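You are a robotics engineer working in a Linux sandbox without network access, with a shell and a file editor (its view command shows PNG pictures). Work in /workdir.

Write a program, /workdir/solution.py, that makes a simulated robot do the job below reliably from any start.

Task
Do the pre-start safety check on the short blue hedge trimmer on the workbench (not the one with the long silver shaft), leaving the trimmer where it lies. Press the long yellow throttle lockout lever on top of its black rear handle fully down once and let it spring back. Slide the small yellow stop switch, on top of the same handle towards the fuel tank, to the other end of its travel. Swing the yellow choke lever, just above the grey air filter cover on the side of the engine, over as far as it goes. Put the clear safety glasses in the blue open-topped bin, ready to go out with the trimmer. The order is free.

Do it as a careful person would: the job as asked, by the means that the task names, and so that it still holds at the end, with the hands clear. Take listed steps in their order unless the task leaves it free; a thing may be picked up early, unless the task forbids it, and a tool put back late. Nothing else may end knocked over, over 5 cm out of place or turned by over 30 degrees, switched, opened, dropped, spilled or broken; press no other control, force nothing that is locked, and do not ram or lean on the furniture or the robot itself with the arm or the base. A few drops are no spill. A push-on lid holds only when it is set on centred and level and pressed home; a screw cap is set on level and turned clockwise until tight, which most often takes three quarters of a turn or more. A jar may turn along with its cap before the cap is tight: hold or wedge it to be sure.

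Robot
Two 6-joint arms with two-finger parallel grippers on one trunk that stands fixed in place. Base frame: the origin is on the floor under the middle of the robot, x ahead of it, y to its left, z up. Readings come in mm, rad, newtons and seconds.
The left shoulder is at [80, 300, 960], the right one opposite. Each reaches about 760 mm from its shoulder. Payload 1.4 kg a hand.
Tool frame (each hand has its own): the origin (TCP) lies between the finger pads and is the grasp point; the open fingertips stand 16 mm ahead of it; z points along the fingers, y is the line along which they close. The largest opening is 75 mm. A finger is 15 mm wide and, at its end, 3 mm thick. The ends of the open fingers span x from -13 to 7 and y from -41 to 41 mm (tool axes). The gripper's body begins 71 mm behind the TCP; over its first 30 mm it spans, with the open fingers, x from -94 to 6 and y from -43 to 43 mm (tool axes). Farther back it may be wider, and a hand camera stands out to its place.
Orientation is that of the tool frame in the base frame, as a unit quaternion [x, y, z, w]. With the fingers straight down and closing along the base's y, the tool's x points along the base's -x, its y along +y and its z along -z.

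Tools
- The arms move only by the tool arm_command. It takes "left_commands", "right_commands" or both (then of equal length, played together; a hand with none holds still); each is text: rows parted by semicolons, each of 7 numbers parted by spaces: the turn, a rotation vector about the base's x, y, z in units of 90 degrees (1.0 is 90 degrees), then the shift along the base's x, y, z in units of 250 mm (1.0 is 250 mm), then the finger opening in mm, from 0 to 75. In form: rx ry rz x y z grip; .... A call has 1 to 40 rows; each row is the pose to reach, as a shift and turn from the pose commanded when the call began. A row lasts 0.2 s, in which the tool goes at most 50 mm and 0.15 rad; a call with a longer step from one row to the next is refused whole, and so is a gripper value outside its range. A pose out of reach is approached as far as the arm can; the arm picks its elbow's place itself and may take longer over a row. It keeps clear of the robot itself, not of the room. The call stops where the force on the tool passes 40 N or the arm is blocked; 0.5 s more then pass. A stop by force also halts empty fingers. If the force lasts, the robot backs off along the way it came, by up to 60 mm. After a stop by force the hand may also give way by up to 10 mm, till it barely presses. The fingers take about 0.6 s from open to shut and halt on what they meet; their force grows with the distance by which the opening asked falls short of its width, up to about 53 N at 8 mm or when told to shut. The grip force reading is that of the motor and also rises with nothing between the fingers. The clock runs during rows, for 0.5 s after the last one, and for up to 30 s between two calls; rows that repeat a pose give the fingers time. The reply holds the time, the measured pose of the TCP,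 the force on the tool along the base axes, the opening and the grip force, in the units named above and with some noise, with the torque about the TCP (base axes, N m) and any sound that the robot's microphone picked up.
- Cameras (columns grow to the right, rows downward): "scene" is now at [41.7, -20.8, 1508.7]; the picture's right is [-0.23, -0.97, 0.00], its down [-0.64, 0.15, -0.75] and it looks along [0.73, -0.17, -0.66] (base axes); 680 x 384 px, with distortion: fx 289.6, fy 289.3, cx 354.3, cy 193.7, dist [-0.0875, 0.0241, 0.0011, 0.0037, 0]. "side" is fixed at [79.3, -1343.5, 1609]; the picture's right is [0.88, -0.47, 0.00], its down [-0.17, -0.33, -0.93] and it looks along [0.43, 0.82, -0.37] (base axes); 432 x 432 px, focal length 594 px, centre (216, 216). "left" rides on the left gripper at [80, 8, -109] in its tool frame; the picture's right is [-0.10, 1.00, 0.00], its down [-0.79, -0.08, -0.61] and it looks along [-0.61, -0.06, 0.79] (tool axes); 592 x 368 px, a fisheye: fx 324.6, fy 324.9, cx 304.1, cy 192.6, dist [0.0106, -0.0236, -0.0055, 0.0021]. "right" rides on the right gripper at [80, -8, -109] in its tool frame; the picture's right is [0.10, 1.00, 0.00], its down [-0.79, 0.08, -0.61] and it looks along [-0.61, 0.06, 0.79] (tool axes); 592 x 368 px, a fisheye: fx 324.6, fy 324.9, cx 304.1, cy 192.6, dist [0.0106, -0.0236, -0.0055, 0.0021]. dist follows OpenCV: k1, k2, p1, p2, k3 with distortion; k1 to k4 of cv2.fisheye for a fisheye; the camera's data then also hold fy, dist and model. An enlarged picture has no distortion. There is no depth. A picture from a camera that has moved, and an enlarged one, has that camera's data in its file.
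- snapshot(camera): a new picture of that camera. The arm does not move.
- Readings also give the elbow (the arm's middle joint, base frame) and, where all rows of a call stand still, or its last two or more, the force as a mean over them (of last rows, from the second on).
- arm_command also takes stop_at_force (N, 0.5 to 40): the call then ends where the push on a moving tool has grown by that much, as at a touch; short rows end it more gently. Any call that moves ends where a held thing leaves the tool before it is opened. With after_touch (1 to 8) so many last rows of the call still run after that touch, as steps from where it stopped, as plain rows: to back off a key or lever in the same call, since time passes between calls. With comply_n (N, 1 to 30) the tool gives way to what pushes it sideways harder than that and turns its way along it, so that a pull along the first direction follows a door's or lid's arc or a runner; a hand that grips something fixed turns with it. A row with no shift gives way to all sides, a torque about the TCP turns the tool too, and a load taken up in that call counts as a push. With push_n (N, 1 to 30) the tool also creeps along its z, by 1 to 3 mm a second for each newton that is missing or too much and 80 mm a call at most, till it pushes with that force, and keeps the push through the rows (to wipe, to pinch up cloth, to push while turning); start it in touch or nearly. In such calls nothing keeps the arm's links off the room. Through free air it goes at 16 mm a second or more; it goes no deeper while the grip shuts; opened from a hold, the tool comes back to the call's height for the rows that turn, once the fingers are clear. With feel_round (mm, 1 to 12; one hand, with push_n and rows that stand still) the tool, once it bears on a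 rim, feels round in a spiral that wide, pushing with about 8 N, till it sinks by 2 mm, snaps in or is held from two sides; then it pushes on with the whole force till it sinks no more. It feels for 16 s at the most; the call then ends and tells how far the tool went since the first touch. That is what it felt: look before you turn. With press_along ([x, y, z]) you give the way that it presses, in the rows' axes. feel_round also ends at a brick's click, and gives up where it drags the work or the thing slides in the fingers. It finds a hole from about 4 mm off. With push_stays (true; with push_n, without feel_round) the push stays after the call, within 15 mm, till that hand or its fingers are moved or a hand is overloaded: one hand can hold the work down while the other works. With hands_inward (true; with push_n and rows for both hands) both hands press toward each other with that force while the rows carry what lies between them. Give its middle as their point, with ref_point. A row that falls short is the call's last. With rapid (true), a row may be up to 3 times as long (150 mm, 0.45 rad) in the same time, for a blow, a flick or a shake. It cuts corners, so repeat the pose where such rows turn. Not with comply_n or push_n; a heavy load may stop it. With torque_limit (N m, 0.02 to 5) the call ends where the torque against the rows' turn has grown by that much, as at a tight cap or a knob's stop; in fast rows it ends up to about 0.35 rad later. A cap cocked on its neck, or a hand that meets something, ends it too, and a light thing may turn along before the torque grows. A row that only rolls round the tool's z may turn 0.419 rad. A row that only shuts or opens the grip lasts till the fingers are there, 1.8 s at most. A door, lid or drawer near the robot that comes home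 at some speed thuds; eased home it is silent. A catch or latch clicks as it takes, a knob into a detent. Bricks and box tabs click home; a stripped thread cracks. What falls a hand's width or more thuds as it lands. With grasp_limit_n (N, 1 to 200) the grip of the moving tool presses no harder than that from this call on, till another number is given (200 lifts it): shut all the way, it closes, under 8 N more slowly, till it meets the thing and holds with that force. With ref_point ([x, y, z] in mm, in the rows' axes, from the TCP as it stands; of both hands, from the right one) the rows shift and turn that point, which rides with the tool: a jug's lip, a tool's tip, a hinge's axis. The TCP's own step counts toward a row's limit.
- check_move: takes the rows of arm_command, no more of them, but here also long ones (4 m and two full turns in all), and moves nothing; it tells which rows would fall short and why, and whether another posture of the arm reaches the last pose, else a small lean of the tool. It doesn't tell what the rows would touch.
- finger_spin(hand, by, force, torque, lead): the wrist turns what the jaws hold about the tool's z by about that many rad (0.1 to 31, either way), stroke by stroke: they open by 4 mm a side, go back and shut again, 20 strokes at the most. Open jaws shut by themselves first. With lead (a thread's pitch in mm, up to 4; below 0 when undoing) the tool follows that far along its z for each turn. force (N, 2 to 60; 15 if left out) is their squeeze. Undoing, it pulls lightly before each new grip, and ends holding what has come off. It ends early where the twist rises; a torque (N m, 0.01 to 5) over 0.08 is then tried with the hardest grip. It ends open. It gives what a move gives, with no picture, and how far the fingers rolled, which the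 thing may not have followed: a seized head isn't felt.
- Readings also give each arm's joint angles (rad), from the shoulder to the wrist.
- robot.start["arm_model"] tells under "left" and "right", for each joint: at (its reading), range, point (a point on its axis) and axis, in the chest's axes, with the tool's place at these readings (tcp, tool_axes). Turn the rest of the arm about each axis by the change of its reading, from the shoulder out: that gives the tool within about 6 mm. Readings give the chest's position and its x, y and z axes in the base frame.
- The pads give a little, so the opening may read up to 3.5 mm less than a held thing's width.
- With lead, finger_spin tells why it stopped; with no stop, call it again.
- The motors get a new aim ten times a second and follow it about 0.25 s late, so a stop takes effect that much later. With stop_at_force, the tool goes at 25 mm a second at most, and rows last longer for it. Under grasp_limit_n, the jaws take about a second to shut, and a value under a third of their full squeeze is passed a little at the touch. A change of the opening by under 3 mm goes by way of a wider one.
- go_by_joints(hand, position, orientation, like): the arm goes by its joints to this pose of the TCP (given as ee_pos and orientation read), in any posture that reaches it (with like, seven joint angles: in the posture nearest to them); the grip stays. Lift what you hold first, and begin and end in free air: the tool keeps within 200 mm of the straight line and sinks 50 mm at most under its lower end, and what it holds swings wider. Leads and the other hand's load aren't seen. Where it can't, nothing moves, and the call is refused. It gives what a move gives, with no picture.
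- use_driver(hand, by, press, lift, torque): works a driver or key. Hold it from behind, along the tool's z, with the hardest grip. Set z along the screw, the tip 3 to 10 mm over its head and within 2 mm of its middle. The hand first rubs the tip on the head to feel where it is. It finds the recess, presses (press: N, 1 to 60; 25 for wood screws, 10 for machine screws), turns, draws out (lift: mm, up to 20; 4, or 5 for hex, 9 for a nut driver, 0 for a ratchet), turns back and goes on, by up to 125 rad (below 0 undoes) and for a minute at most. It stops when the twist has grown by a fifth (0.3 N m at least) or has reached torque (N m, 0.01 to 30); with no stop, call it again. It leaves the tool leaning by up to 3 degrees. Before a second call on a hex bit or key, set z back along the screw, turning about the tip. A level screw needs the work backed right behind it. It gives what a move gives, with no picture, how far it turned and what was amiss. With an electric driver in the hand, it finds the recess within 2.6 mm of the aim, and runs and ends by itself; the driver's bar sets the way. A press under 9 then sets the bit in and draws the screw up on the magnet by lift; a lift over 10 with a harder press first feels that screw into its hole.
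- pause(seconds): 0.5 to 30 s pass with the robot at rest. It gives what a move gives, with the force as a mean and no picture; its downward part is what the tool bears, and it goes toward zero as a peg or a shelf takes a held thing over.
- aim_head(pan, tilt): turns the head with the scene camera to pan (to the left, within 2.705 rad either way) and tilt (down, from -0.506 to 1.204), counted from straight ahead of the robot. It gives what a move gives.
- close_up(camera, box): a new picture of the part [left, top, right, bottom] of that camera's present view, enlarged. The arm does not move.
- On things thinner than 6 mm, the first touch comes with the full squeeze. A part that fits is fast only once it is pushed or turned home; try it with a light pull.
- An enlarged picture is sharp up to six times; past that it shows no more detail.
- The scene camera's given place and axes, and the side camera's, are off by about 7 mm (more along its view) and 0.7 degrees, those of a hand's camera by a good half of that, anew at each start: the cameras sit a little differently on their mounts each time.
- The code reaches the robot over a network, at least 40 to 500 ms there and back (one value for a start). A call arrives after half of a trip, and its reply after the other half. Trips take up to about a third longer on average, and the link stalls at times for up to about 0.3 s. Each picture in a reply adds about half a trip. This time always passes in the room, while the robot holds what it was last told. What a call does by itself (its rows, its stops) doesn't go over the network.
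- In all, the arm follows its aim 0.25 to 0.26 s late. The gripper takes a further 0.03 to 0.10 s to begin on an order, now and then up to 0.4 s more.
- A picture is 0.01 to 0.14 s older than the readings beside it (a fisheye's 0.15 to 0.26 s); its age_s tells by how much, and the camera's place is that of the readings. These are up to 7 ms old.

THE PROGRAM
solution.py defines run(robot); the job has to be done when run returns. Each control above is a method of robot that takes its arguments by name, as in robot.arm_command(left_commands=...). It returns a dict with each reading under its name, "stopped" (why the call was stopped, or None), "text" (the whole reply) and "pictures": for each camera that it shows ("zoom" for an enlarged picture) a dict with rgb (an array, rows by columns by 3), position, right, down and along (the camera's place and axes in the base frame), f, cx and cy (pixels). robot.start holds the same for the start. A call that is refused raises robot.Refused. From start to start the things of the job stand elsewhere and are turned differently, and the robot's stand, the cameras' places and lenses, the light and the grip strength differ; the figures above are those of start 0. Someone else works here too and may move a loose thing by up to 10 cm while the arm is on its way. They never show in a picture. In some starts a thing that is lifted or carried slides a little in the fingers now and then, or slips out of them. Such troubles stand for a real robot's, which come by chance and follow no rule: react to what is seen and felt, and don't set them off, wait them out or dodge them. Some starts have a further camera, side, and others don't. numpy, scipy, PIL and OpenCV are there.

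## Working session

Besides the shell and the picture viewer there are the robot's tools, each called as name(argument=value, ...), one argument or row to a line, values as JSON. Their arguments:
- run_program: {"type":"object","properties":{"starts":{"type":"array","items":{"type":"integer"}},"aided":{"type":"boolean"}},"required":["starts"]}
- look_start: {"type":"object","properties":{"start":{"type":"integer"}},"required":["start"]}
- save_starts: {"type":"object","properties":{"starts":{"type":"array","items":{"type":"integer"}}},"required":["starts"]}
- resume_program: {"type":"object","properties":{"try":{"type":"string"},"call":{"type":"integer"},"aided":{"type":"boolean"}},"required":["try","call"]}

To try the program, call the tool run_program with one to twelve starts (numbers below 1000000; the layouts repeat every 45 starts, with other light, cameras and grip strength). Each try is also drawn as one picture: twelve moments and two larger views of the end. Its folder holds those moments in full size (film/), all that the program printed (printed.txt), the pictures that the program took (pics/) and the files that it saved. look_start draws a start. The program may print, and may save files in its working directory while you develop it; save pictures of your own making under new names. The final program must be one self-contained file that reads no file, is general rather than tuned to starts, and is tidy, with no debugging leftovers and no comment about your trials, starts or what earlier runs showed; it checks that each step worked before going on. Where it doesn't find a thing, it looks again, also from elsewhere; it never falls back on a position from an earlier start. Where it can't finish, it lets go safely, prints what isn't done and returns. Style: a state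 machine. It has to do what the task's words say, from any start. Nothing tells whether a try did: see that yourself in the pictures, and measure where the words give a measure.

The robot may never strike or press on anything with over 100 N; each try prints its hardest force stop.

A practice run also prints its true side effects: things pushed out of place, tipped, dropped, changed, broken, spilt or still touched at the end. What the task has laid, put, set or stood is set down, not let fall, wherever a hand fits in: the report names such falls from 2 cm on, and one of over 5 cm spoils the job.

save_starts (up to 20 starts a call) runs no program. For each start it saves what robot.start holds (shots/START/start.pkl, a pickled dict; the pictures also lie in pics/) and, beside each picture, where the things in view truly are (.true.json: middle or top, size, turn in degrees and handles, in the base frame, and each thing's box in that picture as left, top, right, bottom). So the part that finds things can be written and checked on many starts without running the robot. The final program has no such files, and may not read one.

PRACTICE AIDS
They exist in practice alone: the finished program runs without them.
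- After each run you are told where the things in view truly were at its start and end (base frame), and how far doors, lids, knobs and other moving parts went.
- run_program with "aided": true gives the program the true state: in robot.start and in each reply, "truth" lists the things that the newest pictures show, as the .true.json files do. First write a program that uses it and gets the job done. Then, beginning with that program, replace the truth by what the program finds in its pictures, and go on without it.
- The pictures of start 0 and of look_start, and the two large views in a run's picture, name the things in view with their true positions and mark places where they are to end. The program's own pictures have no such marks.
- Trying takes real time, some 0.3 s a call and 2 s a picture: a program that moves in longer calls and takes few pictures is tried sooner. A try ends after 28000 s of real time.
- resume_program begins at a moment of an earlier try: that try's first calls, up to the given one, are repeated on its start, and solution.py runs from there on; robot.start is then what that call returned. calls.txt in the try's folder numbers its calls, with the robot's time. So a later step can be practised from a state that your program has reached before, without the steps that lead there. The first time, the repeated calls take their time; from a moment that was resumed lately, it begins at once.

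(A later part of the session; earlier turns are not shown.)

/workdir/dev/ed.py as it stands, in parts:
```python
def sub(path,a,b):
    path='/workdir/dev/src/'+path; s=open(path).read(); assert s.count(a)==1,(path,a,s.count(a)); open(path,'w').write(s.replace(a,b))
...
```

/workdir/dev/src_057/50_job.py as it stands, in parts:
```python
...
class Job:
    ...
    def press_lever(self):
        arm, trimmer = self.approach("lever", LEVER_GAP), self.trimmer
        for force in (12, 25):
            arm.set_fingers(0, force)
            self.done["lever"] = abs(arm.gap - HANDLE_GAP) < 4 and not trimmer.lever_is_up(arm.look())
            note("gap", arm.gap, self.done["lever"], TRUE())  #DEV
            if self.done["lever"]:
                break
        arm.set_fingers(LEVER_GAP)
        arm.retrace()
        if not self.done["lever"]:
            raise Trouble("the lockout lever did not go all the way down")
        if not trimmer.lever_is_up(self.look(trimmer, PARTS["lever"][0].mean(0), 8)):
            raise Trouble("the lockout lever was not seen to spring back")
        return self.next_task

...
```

run_program(
  starts=[315,316,318,319,321,323,324,326,328,329],
)

```text
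start 315: the program ran to its end; ended at 180 s after 115 calls; force stops 0; side effects: none; picture: runs/057_start315/film.png
truly, at the start (base frame, mm): short hedge trimmer throttle lockout lever middle [690.0, 194.0, 1046.0], turned to -0.0 degrees (shut 0.0, open 9.0); short hedge trimmer stop switch middle [690.0, 135.0, 1065.0], slid to -0.0 (shut 0.0, open 11.0); short hedge trimmer choke lever middle [628.0, -77.0, 1065.0], turned to 0.0 degrees (shut 0.0, open 45.0); safety glasses middle [502.0, -185.0, 941.0], turned 76.0 degrees; parts bin middle [656.0, -563.0, 982.0], turned -96.0 degrees; safety glasses left temple middle [471.0, -181.0, 947.0], turned to -0.0 degrees (shut 0.0, open 88.0); safety glasses right temple middle [480.0, -175.0, 947.0], turned to 0.0 degrees (shut 0.0, open 88.0); short hedge trimmer throttle trigger middle [690.0, 156.0, 1012.0], turned to -0.0 degrees (shut 0.0, open 22.0); short hedge trimmer filter cover knob middle [586.0, -71.0, 1023.0], turned to 0.0 degrees (shut 0.0, open 90.0); short hedge trimmer air filter cover middle [601.0, -71.0, 1024.0], turned to 0.0 degrees (shut 0.0, open 100.0); short hedge trimmer primer bulb middle [632.0, -18.0, 995.0], slid to -0.0 (shut 0.0, open 6.0); short hedge trimmer spark plug boot middle [655.0, -146.0, 1036.0], turned to -0.0 degrees (shut 0.0, open 38.0); short hedge trimmer fuel cap middle [690.0, 54.0, 1062.0], turned -90.0 degrees; short hedge trimmer starter handle middle [645.0, 19.0, 1123.0], slid to -0.0 (shut 0.0, open 450.0)
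truly, at the end (base frame, mm): short hedge trimmer throttle lockout lever middle [690.0, 194.0, 1046.0], turned to -0.0 degrees (shut 0.0, open 9.0); short hedge trimmer stop switch middle [690.0, 124.0, 1067.0], slid to 11.0 (shut 0.0, open 11.0); short hedge trimmer choke lever middle [620.0, -70.0, 1065.0], turned to 45.0 degrees (shut 0.0, open 45.0); safety glasses middle [638.0, -579.0, 945.0], turned -19.0 degrees; parts bin middle [656.0, -563.0, 982.0], turned -96.0 degrees
truly, parts that move: short hedge trimmer throttle lockout lever turns from 0 (shut) to 9 (open) degrees: -0 at the start, -0 to 9 on the way, -0 at the end; short hedge trimmer stop switch slides from 0 (shut) to 11 (open) mm: -0 at the start, -0 to 11 on the way, 11 at the end; short hedge trimmer choke lever turns from 0 (shut) to 45 (open) degrees: 0 at the start, 0 to 45 on the way, 45 at the end; safety glasses left temple turns from 0 (shut) to 88 (open) degrees: -0 at the start, -0 to 0.3 on the way, -0 at the end; safety glasses right temple turns from 0 (shut) to 88 (open) degrees: 0 at the start, 0 to 0.2 on the way, -0 at the end; short hedge trimmer throttle trigger turns from 0 (shut) to 22 (open) degrees: -0 at the start, -0 to -0 on the way, -0 at the end; short hedge trimmer filter cover knob turns from 0 (shut) to 90 (open) degrees: 0 at the start, 0 to 0 on the way, 0 at the end; short hedge trimmer air filter cover turns from 0 (shut) to 100 (open) degrees: 0 at the start, 0 to 0 on the way, 0 at the end
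The whole job is done.

start 316: the program ran to its end; ended at 158 s after 111 calls; force stops 0; side effects: none; picture: runs/057_start316/film.png
truly, at the start (base frame, mm): short hedge trimmer throttle lockout lever middle [690.0, 280.0, 1046.0], turned to -0.0 degrees (shut 0.0, open 9.0); short hedge trimmer stop switch middle [690.0, 221.0, 1065.0], slid to -0.0 (shut 0.0, open 11.0); short hedge trimmer choke lever middle [628.0, 9.0, 1065.0], turned to 0.0 degrees (shut 0.0, open 45.0); safety glasses middle [547.0, -215.0, 941.0], turned -177.0 degrees; parts bin middle [610.0, -404.0, 982.0], turned 38.0 degrees; safety glasses right temple middle [544.0, -239.0, 947.0], turned to -0.0 degrees (shut 0.0, open 88.0); safety glasses left temple middle [553.0, -246.0, 947.0], turned to -0.0 degrees (shut 0.0, open 88.0); short hedge trimmer throttle trigger middle [690.0, 242.0, 1012.0], turned to -0.0 degrees (shut 0.0, open 22.0); short hedge trimmer primer bulb middle [632.0, 68.0, 995.0], slid to -0.0 (shut 0.0, open 6.0); short hedge trimmer filter cover knob middle [586.0, 15.0, 1023.0], turned to 0.0 degrees (shut 0.0, open 90.0); short hedge trimmer air filter cover middle [601.0, 15.0, 1024.0], turned to 0.0 degrees (shut 0.0, open 100.0); short hedge trimmer fuel cap middle [690.0, 140.0, 1062.0], turned -90.0 degrees; short hedge trimmer starter handle middle [645.0, 105.0, 1123.0], slid to -0.0 (shut 0.0, open 450.0); short hedge trimmer middle [692.0, 96.0, 1024.0], turned -90.0 degrees; short hedge trimmer spark plug boot middle [655.0, -60.0, 1036.0], turned to -0.0 degrees (shut 0.0, open 38.0)
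truly, at the end (base frame, mm): short hedge trimmer throttle lockout lever middle [690.0, 280.0, 1046.0], turned to -0.0 degrees (shut 0.0, open 9.0); short hedge trimmer stop switch middle [690.0, 210.0, 1067.0], slid to 11.0 (shut 0.0, open 11.0); short hedge trimmer choke lever middle [620.0, 16.0, 1065.0], turned to 45.0 degrees (shut 0.0, open 45.0); safety glasses middle [621.0, -405.0, 945.0], turned 169.0 degrees; parts bin middle [610.0, -404.0, 982.0], turned 38.0 degrees
truly, parts that move: short hedge trimmer throttle lockout lever turns from 0 (shut) to 9 (open) degrees: -0 at the start, -0 to 8.9 on the way, -0 at the end; short hedge trimmer stop switch slides from 0 (shut) to 11 (open) mm: -0 at the start, -0 to 11 on the way, 11 at the end; short hedge trimmer choke lever turns from 0 (shut) to 45 (open) degrees: 0 at the start, 0 to 45 on the way, 45 at the end; safety glasses right temple turns from 0 (shut) to 88 (open) degrees: -0 at the start, -0 to 0.1 on the way, -0 at the end; safety glasses left temple turns from 0 (shut) to 88 (open) degrees: -0 at the start, -0 to -0 on the way, -0 at the end; short hedge trimmer throttle trigger turns from 0 (shut) to 22 (open) degrees: -0 at the start, -0 to -0 on the way, -0 at the end; short hedge trimmer primer bulb slides from 0 (shut) to 6 (open) mm: -0 at the start, -0 to -0 on the way, -0 at the end; short hedge trimmer filter cover knob turns from 0 (shut) to 90 (open) degrees: 0 at the start, 0 to 0 on the way, 0 at the end
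The whole job is done.

start 318: the program ran to its end; ended at 156 s after 109 calls; force stops 0; side effects: none; picture: runs/057_start318/film.png
truly, at the start (base frame, mm): short hedge trimmer throttle lockout lever middle [590.0, 341.0, 1046.0], turned to -0.0 degrees (shut 0.0, open 9.0); short hedge trimmer stop switch middle [590.0, 282.0, 1065.0], slid to -0.0 (shut 0.0, open 11.0); short hedge trimmer choke lever middle [528.0, 70.0, 1065.0], turned to 0.0 degrees (shut 0.0, open 45.0); safety glasses middle [431.0, -153.0, 941.0], turned 175.0 degrees; parts bin middle [494.0, -311.0, 982.0], turned -108.0 degrees; short hedge trimmer throttle trigger middle [590.0, 303.0, 1012.0], turned to -0.0 degrees (shut 0.0, open 22.0); short hedge trimmer filter cover knob middle [486.0, 76.0, 1023.0], turned to 0.0 degrees (shut 0.0, open 90.0); short hedge trimmer starter handle middle [545.0, 166.0, 1123.0], slid to -0.0 (shut 0.0, open 450.0); short hedge trimmer air filter cover middle [501.0, 76.0, 1024.0], turned to 0.0 degrees (shut 0.0, open 100.0); short hedge trimmer fuel cap middle [590.0, 201.0, 1062.0], turned -90.0 degrees; safety glasses left temple middle [433.0, -184.0, 947.0], turned to -0.0 degrees (shut 0.0, open 88.0); safety glasses right temple middle [425.0, -177.0, 947.0], turned to -0.0 degrees (shut 0.0, open 88.0); short hedge trimmer middle [592.0, 157.0, 1024.0], turned -90.0 degrees; short hedge trimmer spark plug boot middle [555.0, 1.0, 1036.0], turned to -0.0 degrees (shut 0.0, open 38.0)
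truly, at the end (base frame, mm): short hedge trimmer throttle lockout lever middle [590.0, 341.0, 1046.0], turned to -0.0 degrees (shut 0.0, open 9.0); short hedge trimmer stop switch middle [590.0, 271.0, 1067.0], slid to 11.0 (shut 0.0, open 11.0); short hedge trimmer choke lever middle [520.0, 77.0, 1065.0], turned to 45.0 degrees (shut 0.0, open 45.0); safety glasses middle [474.0, -302.0, 945.0], turned 163.0 degrees; parts bin middle [494.0, -311.0, 982.0], turned -108.0 degrees; safety glasses right temple middle [463.0, -324.0, 951.0], turned to -0.0 degrees (shut 0.0, open 88.0); safety glasses left temple middle [470.0, -333.0, 951.0], turned to -0.0 degrees (shut 0.0, open 88.0)
truly, parts that move: short hedge trimmer throttle lockout lever turns from 0 (shut) to 9 (open) degrees: -0 at the start, -0 to 9 on the way, -0 at the end; short hedge trimmer stop switch slides from 0 (shut) to 11 (open) mm: -0 at the start, -0 to 11 on the way, 11 at the end; short hedge trimmer choke lever turns from 0 (shut) to 45 (open) degrees: 0 at the start, 0 to 45 on the way, 45 at the end; short hedge trimmer throttle trigger turns from 0 (shut) to 22 (open) degrees: -0 at the start, -0 to -0 on the way, -0 at the end; short hedge trimmer filter cover knob turns from 0 (shut) to 90 (open) degrees: 0 at the start, 0 to 0 on the way, 0 at the end; short hedge trimmer starter handle slides from 0 (shut) to 450 (open) mm: -0 at the start, -0 to -0 on the way, -0 at the end; short hedge trimmer air filter cover turns from 0 (shut) to 100 (open) degrees: 0 at the start, 0 to 0 on the way, 0 at the end; safety glasses left temple turns from 0 (shut) to 88 (open) degrees: -0 at the start, -0 to 0.1 on the way, -0 at the end
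The whole job is done.

start 319: the program ran to its end; ended at 179 s after 110 calls; force stops 0; side effects: none; picture: runs/057_start319/film.png
truly, at the start (base frame, mm): short hedge trimmer throttle lockout lever middle [690.0, 350.0, 1046.0], turned to -0.0 degrees (shut 0.0, open 9.0); short hedge trimmer stop switch middle [690.0, 291.0, 1065.0], slid to -0.0 (shut 0.0, open 11.0); short hedge trimmer choke lever middle [628.0, 79.0, 1065.0], turned to 0.0 degrees (shut 0.0, open 45.0); safety glasses middle [528.0, -68.0, 941.0], turned -103.0 degrees; parts bin middle [614.0, -343.0, 982.0], turned 124.0 degrees; short hedge trimmer primer bulb middle [632.0, 138.0, 995.0], slid to -0.0 (shut 0.0, open 6.0); short hedge trimmer throttle trigger middle [690.0, 312.0, 1012.0], turned to -0.0 degrees (shut 0.0, open 22.0); short hedge trimmer filter cover knob middle [586.0, 85.0, 1023.0], turned to 0.0 degrees (shut 0.0, open 90.0); short hedge trimmer air filter cover middle [601.0, 85.0, 1024.0], turned to 0.0 degrees (shut 0.0, open 100.0); safety glasses right temple middle [550.0, -78.0, 947.0], turned to -0.0 degrees (shut 0.0, open 88.0); safety glasses left temple middle [559.0, -71.0, 947.0], turned to -0.0 degrees (shut 0.0, open 88.0); short hedge trimmer fuel cap middle [690.0, 210.0, 1062.0], turned -90.0 degrees; short hedge trimmer starter handle middle [645.0, 175.0, 1123.0], slid to -0.0 (shut 0.0, open 450.0); short hedge trimmer middle [692.0, 166.0, 1024.0], turned -90.0 degrees; short hedge trimmer spark plug boot middle [655.0, 10.0, 1036.0], turned to -0.0 degrees (shut 0.0, open 38.0)
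truly, at the end (base frame, mm): short hedge trimmer throttle lockout lever middle [690.0, 350.0, 1046.0], turned to -0.0 degrees (shut 0.0, open 9.0); short hedge trimmer stop switch middle [690.0, 280.0, 1067.0], slid to 11.0 (shut 0.0, open 11.0); short hedge trimmer choke lever middle [620.0, 86.0, 1065.0], turned to 45.0 degrees (shut 0.0, open 45.0); safety glasses middle [603.0, -376.0, 944.0], turned -112.0 degrees; parts bin middle [614.0, -343.0, 982.0], turned 124.0 degrees
truly, parts that move: short hedge trimmer throttle lockout lever turns from 0 (shut) to 9 (open) degrees: -0 at the start, -0 to 9 on the way, -0 at the end; short hedge trimmer stop switch slides from 0 (shut) to 11 (open) mm: -0 at the start, -0 to 11 on the way, 11 at the end; short hedge trimmer choke lever turns from 0 (shut) to 45 (open) degrees: 0 at the start, 0 to 45 on the way, 45 at the end; short hedge trimmer primer bulb slides from 0 (shut) to 6 (open) mm: -0 at the start, -0 to -0 on the way, -0 at the end; short hedge trimmer throttle trigger turns from 0 (shut) to 22 (open) degrees: -0 at the start, -0 to -0 on the way, -0 at the end; short hedge trimmer filter cover knob turns from 0 (shut) to 90 (open) degrees: 0 at the start, 0 to 0 on the way, 0 at the end; short hedge trimmer air filter cover turns from 0 (shut) to 100 (open) degrees: 0 at the start, 0 to 0 on the way, 0 at the end; safety glasses right temple turns from 0 (shut) to 88 (open) degrees: -0 at the start, -0 to 0.5 on the way, 0.2 at the end
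The whole job is done.

start 321: the program ran to its end; ended at 183 s after 110 calls; force stops 0; side effects: none; picture: runs/057_start321/film.png
truly, at the start (base frame, mm): short hedge trimmer throttle lockout lever middle [690.0, 327.0, 1046.0], turned to -0.0 degrees (shut 0.0, open 9.0); short hedge trimmer choke lever middle [628.0, 56.0, 1065.0], turned to 0.0 degrees (shut 0.0, open 45.0); safety glasses middle [515.0, -66.0, 941.0], turned -65.0 degrees; parts bin middle [646.0, -426.0, 982.0], turned 63.0 degrees; safety glasses right temple middle [539.0, -60.0, 947.0], turned to -0.0 degrees (shut 0.0, open 88.0); safety glasses left temple middle [541.0, -49.0, 947.0], turned to -0.0 degrees (shut 0.0, open 88.0); short hedge trimmer primer bulb middle [632.0, 115.0, 995.0], slid to -0.0 (shut 0.0, open 6.0); short hedge trimmer throttle trigger middle [690.0, 289.0, 1012.0], turned to -0.0 degrees (shut 0.0, open 22.0); short hedge trimmer filter cover knob middle [586.0, 62.0, 1023.0], turned to 0.0 degrees (shut 0.0, open 90.0); short hedge trimmer air filter cover middle [601.0, 62.0, 1024.0], turned to 0.0 degrees (shut 0.0, open 100.0); short hedge trimmer fuel cap middle [690.0, 187.0, 1062.0], turned -90.0 degrees; short hedge trimmer starter handle middle [645.0, 152.0, 1123.0], slid to -0.0 (shut 0.0, open 450.0); short hedge trimmer middle [692.0, 143.0, 1024.0], turned -90.0 degrees; short hedge trimmer spark plug boot middle [655.0, -13.0, 1036.0], turned to -0.0 degrees (shut 0.0, open 38.0)
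truly, at the end (base frame, mm): short hedge trimmer throttle lockout lever middle [690.0, 327.0, 1046.0], turned to -0.0 degrees (shut 0.0, open 9.0); short hedge trimmer stop switch middle [690.0, 257.0, 1067.0], slid to 11.0 (shut 0.0, open 11.0); short hedge trimmer choke lever middle [620.0, 63.0, 1065.0], turned to 45.0 degrees (shut 0.0, open 45.0); safety glasses middle [682.0, -418.0, 945.0], turned -34.0 degrees; parts bin middle [646.0, -426.0, 982.0], turned 63.0 degrees
truly, parts that move: short hedge trimmer throttle lockout lever turns from 0 (shut) to 9 (open) degrees: -0 at the start, -0 to 9 on the way, -0 at the end; short hedge trimmer choke lever turns from 0 (shut) to 45 (open) degrees: 0 at the start, 0 to 45 on the way, 45 at the end; safety glasses right temple turns from 0 (shut) to 88 (open) degrees: -0 at the start, -0 to -0 on the way, -0 at the end; safety glasses left temple turns from 0 (shut) to 88 (open) degrees: -0 at the start, -0 to -0 on the way, 0 at the end; short hedge trimmer primer bulb slides from 0 (shut) to 6 (open) mm: -0 at the start, -0 to -0 on the way, -0 at the end; short hedge trimmer throttle trigger turns from 0 (shut) to 22 (open) degrees: -0 at the start, -0 to -0 on the way, -0 at the end; short hedge trimmer filter cover knob turns from 0 (shut) to 90 (open) degrees: 0 at the start, 0 to 0 on the way, 0 at the end; short hedge trimmer air filter cover turns from 0 (shut) to 100 (open) degrees: 0 at the start, 0 to 0 on the way, 0 at the end
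The whole job is done.

start 323: the program ran to its end; ended at 169 s after 111 calls; force stops 0; side effects: none; picture: runs/057_start323/film.png
truly, at the start (base frame, mm): short hedge trimmer throttle lockout lever middle [590.0, 305.0, 1046.0], turned to -0.0 degrees (shut 0.0, open 9.0); short hedge trimmer stop switch middle [590.0, 246.0, 1065.0], slid to -0.0 (shut 0.0, open 11.0); short hedge trimmer choke lever middle [528.0, 34.0, 1065.0], turned to 0.0 degrees (shut 0.0, open 45.0); safety glasses middle [412.0, -128.0, 941.0], turned 61.0 degrees; parts bin middle [621.0, -302.0, 982.0], turned 151.0 degrees; safety glasses left temple middle [383.0, -117.0, 947.0], turned to -0.0 degrees (shut 0.0, open 88.0); safety glasses right temple middle [393.0, -112.0, 947.0], turned to 0.0 degrees (shut 0.0, open 88.0); short hedge trimmer throttle trigger middle [590.0, 267.0, 1012.0], turned to -0.0 degrees (shut 0.0, open 22.0); short hedge trimmer primer bulb middle [532.0, 93.0, 995.0], slid to -0.0 (shut 0.0, open 6.0); short hedge trimmer filter cover knob middle [486.0, 40.0, 1023.0], turned to 0.0 degrees (shut 0.0, open 90.0); short hedge trimmer air filter cover middle [501.0, 40.0, 1024.0], turned to 0.0 degrees (shut 0.0, open 100.0); short hedge trimmer fuel cap middle [590.0, 165.0, 1062.0], turned -90.0 degrees; short hedge trimmer starter handle middle [545.0, 130.0, 1123.0], slid to -0.0 (shut 0.0, open 450.0); short hedge trimmer spark plug boot middle [555.0, -35.0, 1036.0], turned to -0.0 degrees (shut 0.0, open 38.0); short hedge trimmer middle [592.0, 121.0, 1024.0], turned -90.0 degrees
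truly, at the end (base frame, mm): short hedge trimmer throttle lockout lever middle [590.0, 305.0, 1046.0], turned to -0.0 degrees (shut 0.0, open 9.0); short hedge trimmer stop switch middle [590.0, 235.0, 1067.0], slid to 11.0 (shut 0.0, open 11.0); short hedge trimmer choke lever middle [520.0, 41.0, 1065.0], turned to 45.0 degrees (shut 0.0, open 45.0); safety glasses middle [612.0, -317.0, 945.0], turned 87.0 degrees; parts bin middle [621.0, -302.0, 982.0], turned 151.0 degrees
truly, parts that move: short hedge trimmer throttle lockout lever turns from 0 (shut) to 9 (open) degrees: -0 at the start, -0 to 9 on the way, -0 at the end; short hedge trimmer stop switch slides from 0 (shut) to 11 (open) mm: -0 at the start, -0 to 11 on the way, 11 at the end; short hedge trimmer choke lever turns from 0 (shut) to 45 (open) degrees: 0 at the start, 0 to 45 on the way, 45 at the end; safety glasses left temple turns from 0 (shut) to 88 (open) degrees: -0 at the start, -0 to 0.2 on the way, -0 at the end; safety glasses right temple turns from 0 (shut) to 88 (open) degrees: 0 at the start, 0 to 0.3 on the way, -0 at the end; short hedge trimmer throttle trigger turns from 0 (shut) to 22 (open) degrees: -0 at the start, -0 to -0 on the way, -0 at the end; short hedge trimmer primer bulb slides from 0 (shut) to 6 (open) mm: -0 at the start, -0 to -0 on the way, -0 at the end; short hedge trimmer filter cover knob turns from 0 (shut) to 90 (open) degrees: 0 at the start, 0 to 0 on the way, 0 at the end
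The whole job is done.

start 324: the program ran to its end; ended at 170 s after 121 calls; force stops 0; side effects: none; picture: runs/057_start324/film.png
truly, at the start (base frame, mm): short hedge trimmer throttle lockout lever middle [690.0, 265.0, 1046.0], turned to -0.0 degrees (shut 0.0, open 9.0); short hedge trimmer stop switch middle [690.0, 206.0, 1065.0], slid to -0.0 (shut 0.0, open 11.0); short hedge trimmer choke lever middle [628.0, -6.0, 1065.0], turned to 0.0 degrees (shut 0.0, open 45.0); safety glasses middle [498.0, -90.0, 941.0], turned 74.0 degrees; parts bin middle [673.0, -403.0, 982.0], turned -71.0 degrees; safety glasses left temple middle [467.0, -86.0, 947.0], turned to -0.0 degrees (shut 0.0, open 88.0); safety glasses right temple middle [476.0, -79.0, 947.0], turned to 0.0 degrees (shut 0.0, open 88.0); short hedge trimmer throttle trigger middle [690.0, 227.0, 1012.0], turned to -0.0 degrees (shut 0.0, open 22.0); short hedge trimmer primer bulb middle [632.0, 53.0, 995.0], slid to -0.0 (shut 0.0, open 6.0); short hedge trimmer spark plug boot middle [655.0, -75.0, 1036.0], turned to -0.0 degrees (shut 0.0, open 38.0); short hedge trimmer filter cover knob middle [586.0, 0.0, 1023.0], turned to 0.0 degrees (shut 0.0, open 90.0); short hedge trimmer fuel cap middle [690.0, 125.0, 1062.0], turned -90.0 degrees; short hedge trimmer air filter cover middle [601.0, 0.0, 1024.0], turned to 0.0 degrees (shut 0.0, open 100.0); short hedge trimmer starter handle middle [645.0, 90.0, 1123.0], slid to -0.0 (shut 0.0, open 450.0); short hedge trimmer middle [692.0, 81.0, 1024.0], turned -90.0 degrees
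truly, at the end (base frame, mm): short hedge trimmer throttle lockout lever middle [690.0, 265.0, 1046.0], turned to -0.0 degrees (shut 0.0, open 9.0); short hedge trimmer stop switch middle [690.0, 195.0, 1067.0], slid to 11.0 (shut 0.0, open 11.0); short hedge trimmer choke lever middle [620.0, 1.0, 1065.0], turned to 45.0 degrees (shut 0.0, open 45.0); safety glasses middle [656.0, -397.0, 945.0], turned 31.0 degrees; parts bin middle [673.0, -403.0, 982.0], turned -71.0 degrees
truly, parts that move: short hedge trimmer throttle lockout lever turns from 0 (shut) to 9 (open) degrees: -0 at the start, -0 to 9 on the way, -0 at the end; short hedge trimmer stop switch slides from 0 (shut) to 11 (open) mm: -0 at the start, -0 to 11 on the way, 11 at the end; short hedge trimmer choke lever turns from 0 (shut) to 45 (open) degrees: 0 at the start, 0 to 45 on the way, 45 at the end; safety glasses left temple turns from 0 (shut) to 88 (open) degrees: -0 at the start, -0 to 1.2 on the way, 1.2 at the end; safety glasses right temple turns from 0 (shut) to 88 (open) degrees: 0 at the start, 0 to 0.3 on the way, 0.1 at the end; short hedge trimmer throttle trigger turns from 0 (shut) to 22 (open) degrees: -0 at the start, -0 to -0 on the way, -0 at the end; short hedge trimmer primer bulb slides from 0 (shut) to 6 (open) mm: -0 at the start, -0 to -0 on the way, -0 at the end; short hedge trimmer spark plug boot turns from 0 (shut) to 38 (open) degrees: -0 at the start, -0 to -0 on the way, -0 at the end
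Trouble: the left arm was stopped: stopped in row 1 (left hand): the held thing left the tool; the commanded pose is now the measured one.
The whole job is done.

start 326: the program ran to its end; ended at 203 s after 114 calls; force stops 0; side effects: none; picture: runs/057_start326/film.png
truly, at the start (base frame, mm): short hedge trimmer throttle lockout lever middle [590.0, 262.0, 1046.0], turned to -0.0 degrees (shut 0.0, open 9.0); short hedge trimmer stop switch middle [590.0, 203.0, 1065.0], slid to -0.0 (shut 0.0, open 11.0); short hedge trimmer choke lever middle [528.0, -9.0, 1065.0], turned to 0.0 degrees (shut 0.0, open 45.0); safety glasses middle [460.0, -188.0, 941.0], turned -90.0 degrees; parts bin middle [519.0, -402.0, 982.0], turned -92.0 degrees; safety glasses right temple middle [483.0, -192.0, 947.0], turned to -0.0 degrees (shut 0.0, open 88.0); safety glasses left temple middle [490.0, -184.0, 947.0], turned to -0.0 degrees (shut 0.0, open 88.0); short hedge trimmer throttle trigger middle [590.0, 224.0, 1012.0], turned to -0.0 degrees (shut 0.0, open 22.0); short hedge trimmer filter cover knob middle [486.0, -3.0, 1023.0], turned to 0.0 degrees (shut 0.0, open 90.0); short hedge trimmer spark plug boot middle [555.0, -78.0, 1036.0], turned to -0.0 degrees (shut 0.0, open 38.0); short hedge trimmer air filter cover middle [501.0, -3.0, 1024.0], turned to 0.0 degrees (shut 0.0, open 100.0); short hedge trimmer primer bulb middle [532.0, 50.0, 995.0], slid to -0.0 (shut 0.0, open 6.0); short hedge trimmer fuel cap middle [590.0, 122.0, 1062.0], turned -90.0 degrees; short hedge trimmer starter handle middle [545.0, 87.0, 1123.0], slid to -0.0 (shut 0.0, open 450.0); short hedge trimmer middle [592.0, 78.0, 1024.0], turned -90.0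 degrees
truly, at the end (base frame, mm): short hedge trimmer throttle lockout lever middle [590.0, 262.0, 1046.0], turned to -0.0 degrees (shut 0.0, open 9.0); short hedge trimmer stop switch middle [590.0, 192.0, 1067.0], slid to 11.0 (shut 0.0, open 11.0); short hedge trimmer choke lever middle [520.0, -2.0, 1065.0], turned to 45.0 degrees (shut 0.0, open 45.0); safety glasses middle [494.0, -390.0, 945.0], turned -17.0 degrees; parts bin middle [519.0, -402.0, 982.0], turned -92.0 degrees; safety glasses left temple middle [499.0, -360.0, 951.0], turned to 0.0 degrees (shut 0.0, open 88.0); safety glasses right temple middle [505.0, -369.0, 951.0], turned to 0.1 degrees (shut 0.0, open 88.0)
truly, parts that move: short hedge trimmer throttle lockout lever turns from 0 (shut) to 9 (open) degrees: -0 at the start, -0 to 9 on the way, -0 at the end; short hedge trimmer stop switch slides from 0 (shut) to 11 (open) mm: -0 at the start, -0 to 11 on the way, 11 at the end; short hedge trimmer choke lever turns from 0 (shut) to 45 (open) degrees: 0 at the start, 0 to 45 on the way, 45 at the end; safety glasses right temple turns from 0 (shut) to 88 (open) degrees: -0 at the start, -0 to 0.2 on the way, 0.1 at the end; safety glasses left temple turns from 0 (shut) to 88 (open) degrees: -0 at the start, -0 to 0.1 on the way, 0 at the end; short hedge trimmer throttle trigger turns from 0 (shut) to 22 (open) degrees: -0 at the start, -0 to -0 on the way, -0 at the end; short hedge trimmer filter cover knob turns from 0 (shut) to 90 (open) degrees: 0 at the start, 0 to 0 on the way, 0 at the end; short hedge trimmer spark plug boot turns from 0 (shut) to 38 (open) degrees: -0 at the start, -0 to -0 on the way, -0 at the end
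The whole job is done.

start 328: the program ran to its end; ended at 209 s after 115 calls; force stops 0; side effects: none; picture: runs/057_start328/film.png
truly, at the start (base frame, mm): short hedge trimmer throttle lockout lever middle [690.0, 293.0, 1046.0], turned to -0.0 degrees (shut 0.0, open 9.0); short hedge trimmer stop switch middle [690.0, 234.0, 1065.0], slid to -0.0 (shut 0.0, open 11.0); short hedge trimmer choke lever middle [628.0, 22.0, 1065.0], turned to 0.0 degrees (shut 0.0, open 45.0); safety glasses middle [561.0, -157.0, 941.0], turned -90.0 degrees; parts bin middle [598.0, -358.0, 982.0], turned 114.0 degrees; safety glasses right temple middle [585.0, -161.0, 947.0], turned to -0.0 degrees (shut 0.0, open 88.0); short hedge trimmer throttle trigger middle [690.0, 255.0, 1012.0], turned to -0.0 degrees (shut 0.0, open 22.0); safety glasses left temple middle [592.0, -152.0, 947.0], turned to -0.0 degrees (shut 0.0, open 88.0); short hedge trimmer primer bulb middle [632.0, 81.0, 995.0], slid to -0.0 (shut 0.0, open 6.0); short hedge trimmer filter cover knob middle [586.0, 28.0, 1023.0], turned to 0.0 degrees (shut 0.0, open 90.0); short hedge trimmer air filter cover middle [601.0, 28.0, 1024.0], turned to 0.0 degrees (shut 0.0, open 100.0); short hedge trimmer fuel cap middle [690.0, 153.0, 1062.0], turned -90.0 degrees; short hedge trimmer starter handle middle [645.0, 118.0, 1123.0], slid to -0.0 (shut 0.0, open 450.0); short hedge trimmer middle [692.0, 109.0, 1024.0], turned -90.0 degrees
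truly, at the end (base frame, mm): short hedge trimmer throttle lockout lever middle [690.0, 293.0, 1046.0], turned to -0.0 degrees (shut 0.0, open 9.0); short hedge trimmer stop switch middle [690.0, 223.0, 1067.0], slid to 11.0 (shut 0.0, open 11.0); short hedge trimmer choke lever middle [620.0, 29.0, 1065.0], turned to 45.0 degrees (shut 0.0, open 45.0); safety glasses middle [593.0, -378.0, 945.0], turned -141.0 degrees; parts bin middle [598.0, -358.0, 982.0], turned 114.0 degrees
truly, parts that move: short hedge trimmer throttle lockout lever turns from 0 (shut) to 9 (open) degrees: -0 at the start, -0 to 9 on the way, -0 at the end; short hedge trimmer stop switch slides from 0 (shut) to 11 (open) mm: -0 at the start, -0 to 11 on the way, 11 at the end; short hedge trimmer choke lever turns from 0 (shut) to 45 (open) degrees: 0 at the start, 0 to 45 on the way, 45 at the end; safety glasses right temple turns from 0 (shut) to 88 (open) degrees: -0 at the start, -0 to -0 on the way, -0 at the end; short hedge trimmer throttle trigger turns from 0 (shut) to 22 (open) degrees: -0 at the start, -0 to -0 on the way, -0 at the end; safety glasses left temple turns from 0 (shut) to 88 (open) degrees: -0 at the start, -0 to -0 on the way, -0 at the end; short hedge trimmer primer bulb slides from 0 (shut) to 6 (open) mm: -0 at the start, -0 to -0 on the way, -0 at the end; short hedge trimmer filter cover knob turns from 0 (shut) to 90 (open) degrees: 0 at the start, 0 to 0 on the way, 0 at the end
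The whole job is done.

start 329: the program ran to its end; ended at 178 s after 109 calls; force stops 0; side effects: none; picture: runs/057_start329/film.png
truly, at the start (base frame, mm): short hedge trimmer throttle lockout lever middle [590.0, 164.0, 1046.0], turned to -0.0 degrees (shut 0.0, open 9.0); short hedge trimmer stop switch middle [590.0, 105.0, 1065.0], slid to -0.0 (shut 0.0, open 11.0); short hedge trimmer choke lever middle [528.0, -107.0, 1065.0], turned to 0.0 degrees (shut 0.0, open 45.0); safety glasses middle [389.0, -211.0, 941.0], turned -91.0 degrees; parts bin middle [489.0, -496.0, 982.0], turned -113.0 degrees; safety glasses right temple middle [413.0, -216.0, 947.0], turned to 0.0 degrees (shut 0.0, open 88.0); safety glasses left temple middle [420.0, -207.0, 947.0], turned to 0.0 degrees (shut 0.0, open 88.0); short hedge trimmer throttle trigger middle [590.0, 126.0, 1012.0], turned to -0.0 degrees (shut 0.0, open 22.0); short hedge trimmer fuel cap middle [590.0, 24.0, 1062.0], turned -90.0 degrees; short hedge trimmer starter handle middle [545.0, -11.0, 1123.0], slid to -0.0 (shut 0.0, open 450.0); short hedge trimmer primer bulb middle [532.0, -48.0, 995.0], slid to -0.0 (shut 0.0, open 6.0); short hedge trimmer spark plug boot middle [555.0, -176.0, 1036.0], turned to -0.0 degrees (shut 0.0, open 38.0); short hedge trimmer filter cover knob middle [486.0, -101.0, 1023.0], turned to 0.0 degrees (shut 0.0, open 90.0); short hedge trimmer air filter cover middle [501.0, -101.0, 1024.0], turned to 0.0 degrees (shut 0.0, open 100.0)
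truly, at the end (base frame, mm): short hedge trimmer throttle lockout lever middle [590.0, 164.0, 1046.0], turned to -0.0 degrees (shut 0.0, open 9.0); short hedge trimmer stop switch middle [590.0, 94.0, 1067.0], slid to 11.0 (shut 0.0, open 11.0); short hedge trimmer choke lever middle [520.0, -100.0, 1065.0], turned to 45.0 degrees (shut 0.0, open 45.0); safety glasses middle [466.0, -487.0, 945.0], turned -178.0 degrees; parts bin middle [489.0, -496.0, 982.0], turned -113.0 degrees; safety glasses right temple middle [462.0, -511.0, 951.0], turned to 0.0 degrees (shut 0.0, open 88.0); safety glasses left temple middle [471.0, -517.0, 951.0], turned to -0.0 degrees (shut 0.0, open 88.0)
truly, parts that move: short hedge trimmer throttle lockout lever turns from 0 (shut) to 9 (open) degrees: -0 at the start, -0 to 9 on the way, -0 at the end; short hedge trimmer stop switch slides from 0 (shut) to 11 (open) mm: -0 at the start, -0 to 11 on the way, 11 at the end; short hedge trimmer choke lever turns from 0 (shut) to 45 (open) degrees: 0 at the start, 0 to 45 on the way, 45 at the end; safety glasses right temple turns from 0 (shut) to 88 (open) degrees: 0 at the start, 0 to 0 on the way, 0 at the end; safety glasses left temple turns from 0 (shut) to 88 (open) degrees: 0 at the start, 0 to 0.8 on the way, -0 at the end; short hedge trimmer throttle trigger turns from 0 (shut) to 22 (open) degrees: -0 at the start, -0 to -0 on the way, -0 at the end; short hedge trimmer starter handle slides from 0 (shut) to 450 (open) mm: -0 at the start, -0 to -0 on the way, -0 at the end; short hedge trimmer primer bulb slides from 0 (shut) to 6 (open) mm: -0 at the start, -0 to -0 on the way, -0 at the end
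The whole job is done.
```

```bash
cd /workdir/runs; for d in 057_start324 054_start301; do echo == $d; grep -B9 -A12 'held thing' $d/notes.txt | grep -v 'bring' | cut -c1-130 | head -24; done; grep -h -A2 '^gap .* \(True\|False\)' 057_start316/notes.txt; grep -h '^gap .* \(True\|False\)' 05[467]*/notes.txt | cut -d' ' -f2,3 | tr '\n' ';'
```

```text
== 057_start324
 L30 t 46/51 j=3/0 tip=[  3  70 149] gap=42
 L31 t 48/53 j=1/0 tip=[  4  72 151] gap=42
 L32 t 42/46 j=1/0 tip=[  3  71 139] gap=42
  !! stopped in row 1 (left hand): the held thing left the tool; the commanded pose is now the measured one []
TROUBLE the left arm was stopped: stopped in row 1 (left hand): the held thing left the tool; the commanded pose is now the measur
  travel left 23 [ 90.  42. 508.]
 L33 t 116/120 [699 123 922] 0
   switch 1.02 -16 -3 15 36 55 64 53
   choke 0.00 464 443 402 370 322 273 225
TASK choke 1
choke left 0 12
  travel left 21 [210. 143. 471.]
 L34 t 88/94 j=11/1 tip=[-208  -22  212] gap=75
  travel left 6 [103.  49. 336.]
 L35 t 61/74 j=6/1 tip=[-139 -108  171] gap=75
== 054_start301
 L45 t 56/62 j=1/0 tip=[  4  72 151] gap=42
 L46 t 45/52 j=3/0 tip=[  4  74 138] gap=42
 L47 t 46/54 j=0/0 tip=[  4  72 142] gap=42
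 L48 t 45/54 j=1/0 tip=[  3  72 139] gap=42
  !! stopped in row 1 (left hand): the held thing left the tool; the commanded pose is now the measured one []
TROUBLE the left arm was stopped: stopped in row 1 (left hand): the held thing left the tool; the commanded pose is now the measur
  travel left 27 [ 96.  56. 472.]
 L49 t 117/124 [740  11 921] -0
   switch 0.97 -22 -5 13 38 57 70 51
   choke 0.02 429 408 389 356 320 276 230
TASK choke 1
choke right 0 12
  travel right 21 [210.  97. 179.]
 L50 t 85/102 j=7/2 tip=[-221 -132  204] gap=74
  travel right 5 [110.  49. 250.]
 L51 t 64/73 j=2/0 tip=[-134 -106  171] gap=74
gap 35.8 True {}
 L29 t 52/68 j=3/1 tip=[-79 155 104] gap=62
  lever area 212
35.4 True;35.1 True;35.7 True;35.5 True;35.0 True;34.9 True;35.3 True;34.7 True;35.2 True;35.0 True;35.2 True;35.8 True;35.1 True;35.1 True;35.8 True;34.9 True;35.3 True;35.1 True;35.3 True;35.3 True;
```

```bash
cd /workdir/runs; for d in 031_start64 048_start301; do echo == $d; grep -B10 -A3 'TROUBLE.*\(held thing\|slipped\)' $d/notes.txt | grep -v 'bring' | cut -c1-120 | head -14; done; echo; grep -h 'held' 05[467]*/notes.txt 04[1-3]*/notes.txt | grep -v LOST | grep -o 'j=[0-9]*/[0-9]*' | awk -F'[=/]' '$2>9||$3>9' | tr '\n' ' '
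```

```text
== 031_start64
  travel right 17 [220. 227. 292. 207.]
shift right [ 3.9  1.  -1.2]
plan 1868 101 18 [10] x=-32 dip=72 fwd=-21 lean=0 q=[12, 10, 99, 60, -14, -52] -> fall=0 low=1 tilt=11 roll=-11 clear=1 
  travel right 20 [85. 28. 42. 83.]
 L4 g 0.83 j=7/5 tip=[-47   4  91] gap=22
 L5 g 0.88 j=3/3 tip=[-41  -8  49] gap=22
 L6 g 0.86 j=2/0 tip=[-45  -9  48] gap=22
 L7 g 0.80 j=1/3 tip=[-31 -15  17] gap=22
gap 4.3
  !! stopped in row 4 (right hand): the held thing left the tool; the commanded pose is now the measured one []
TROUBLE the right arm was stopped: stopped in row 4 (right hand): the held thing left the tool; the commanded pose is no
  travel right 1 [ 48.  27. 106.]
release [ 0.  -0.9  0.8] 0.1 [1.8 0.2 1.8]
 L8 b 0.00 LOST j=0/0 tip=[ 193 -185   13] gap=0
== 048_start301
 L11 g 0.80 up [-0.   -0.02  1.  ] hid 0.0 [ 582 -352  911] -118
edge -212.0 0.3
direct 57 1515
plan 0 57 14 x=46 dip=90 fwd=30 lean=20 q=[-17, 38, 62, 62, -9, 67] -> fall=24 low=-12 tilt=66 roll=-22 clear=2 q=[-8, 6
  travel right 14 [ 78. 136.  41.  92.]
 L12 g 0.97 j=10/3 tip=[ 40 -35  81] gap=26
 L13 g 0.97 j=3/0 tip=[ 41 -16  53] gap=26
 L14 g 0.69 j=4/1 tip=[41 -8 22] gap=26
gap 6.5
  load 0.2 [([580.0, -392.0, 942.0], -114.0, 1, [920.0, 964.0]), ([734.0, -474.0, 982.0], -173.0, 0, [920.0, 1045.0])]
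TROUBLE the glasses slipped out of the fingers
  travel right 16 [ 96. 137.  52.  76.]
 L15 t 117/124 [741  11 921] -0 -0.0 -0.0 0.0
   switch 0.00 67 52 33 9 -11 -25 -27

j=4/12 j=12/5 j=7/10 j=11/8 j=10/7 j=10/2 
```

```bash
cd /workdir/dev; python3 - <<'E'
from ed import *
sub('50_job.py','for force in (12, 25):','for force in (15, 25):')
E
./build.sh; cp -r src src_058; echo ok
```

```text
ok
```

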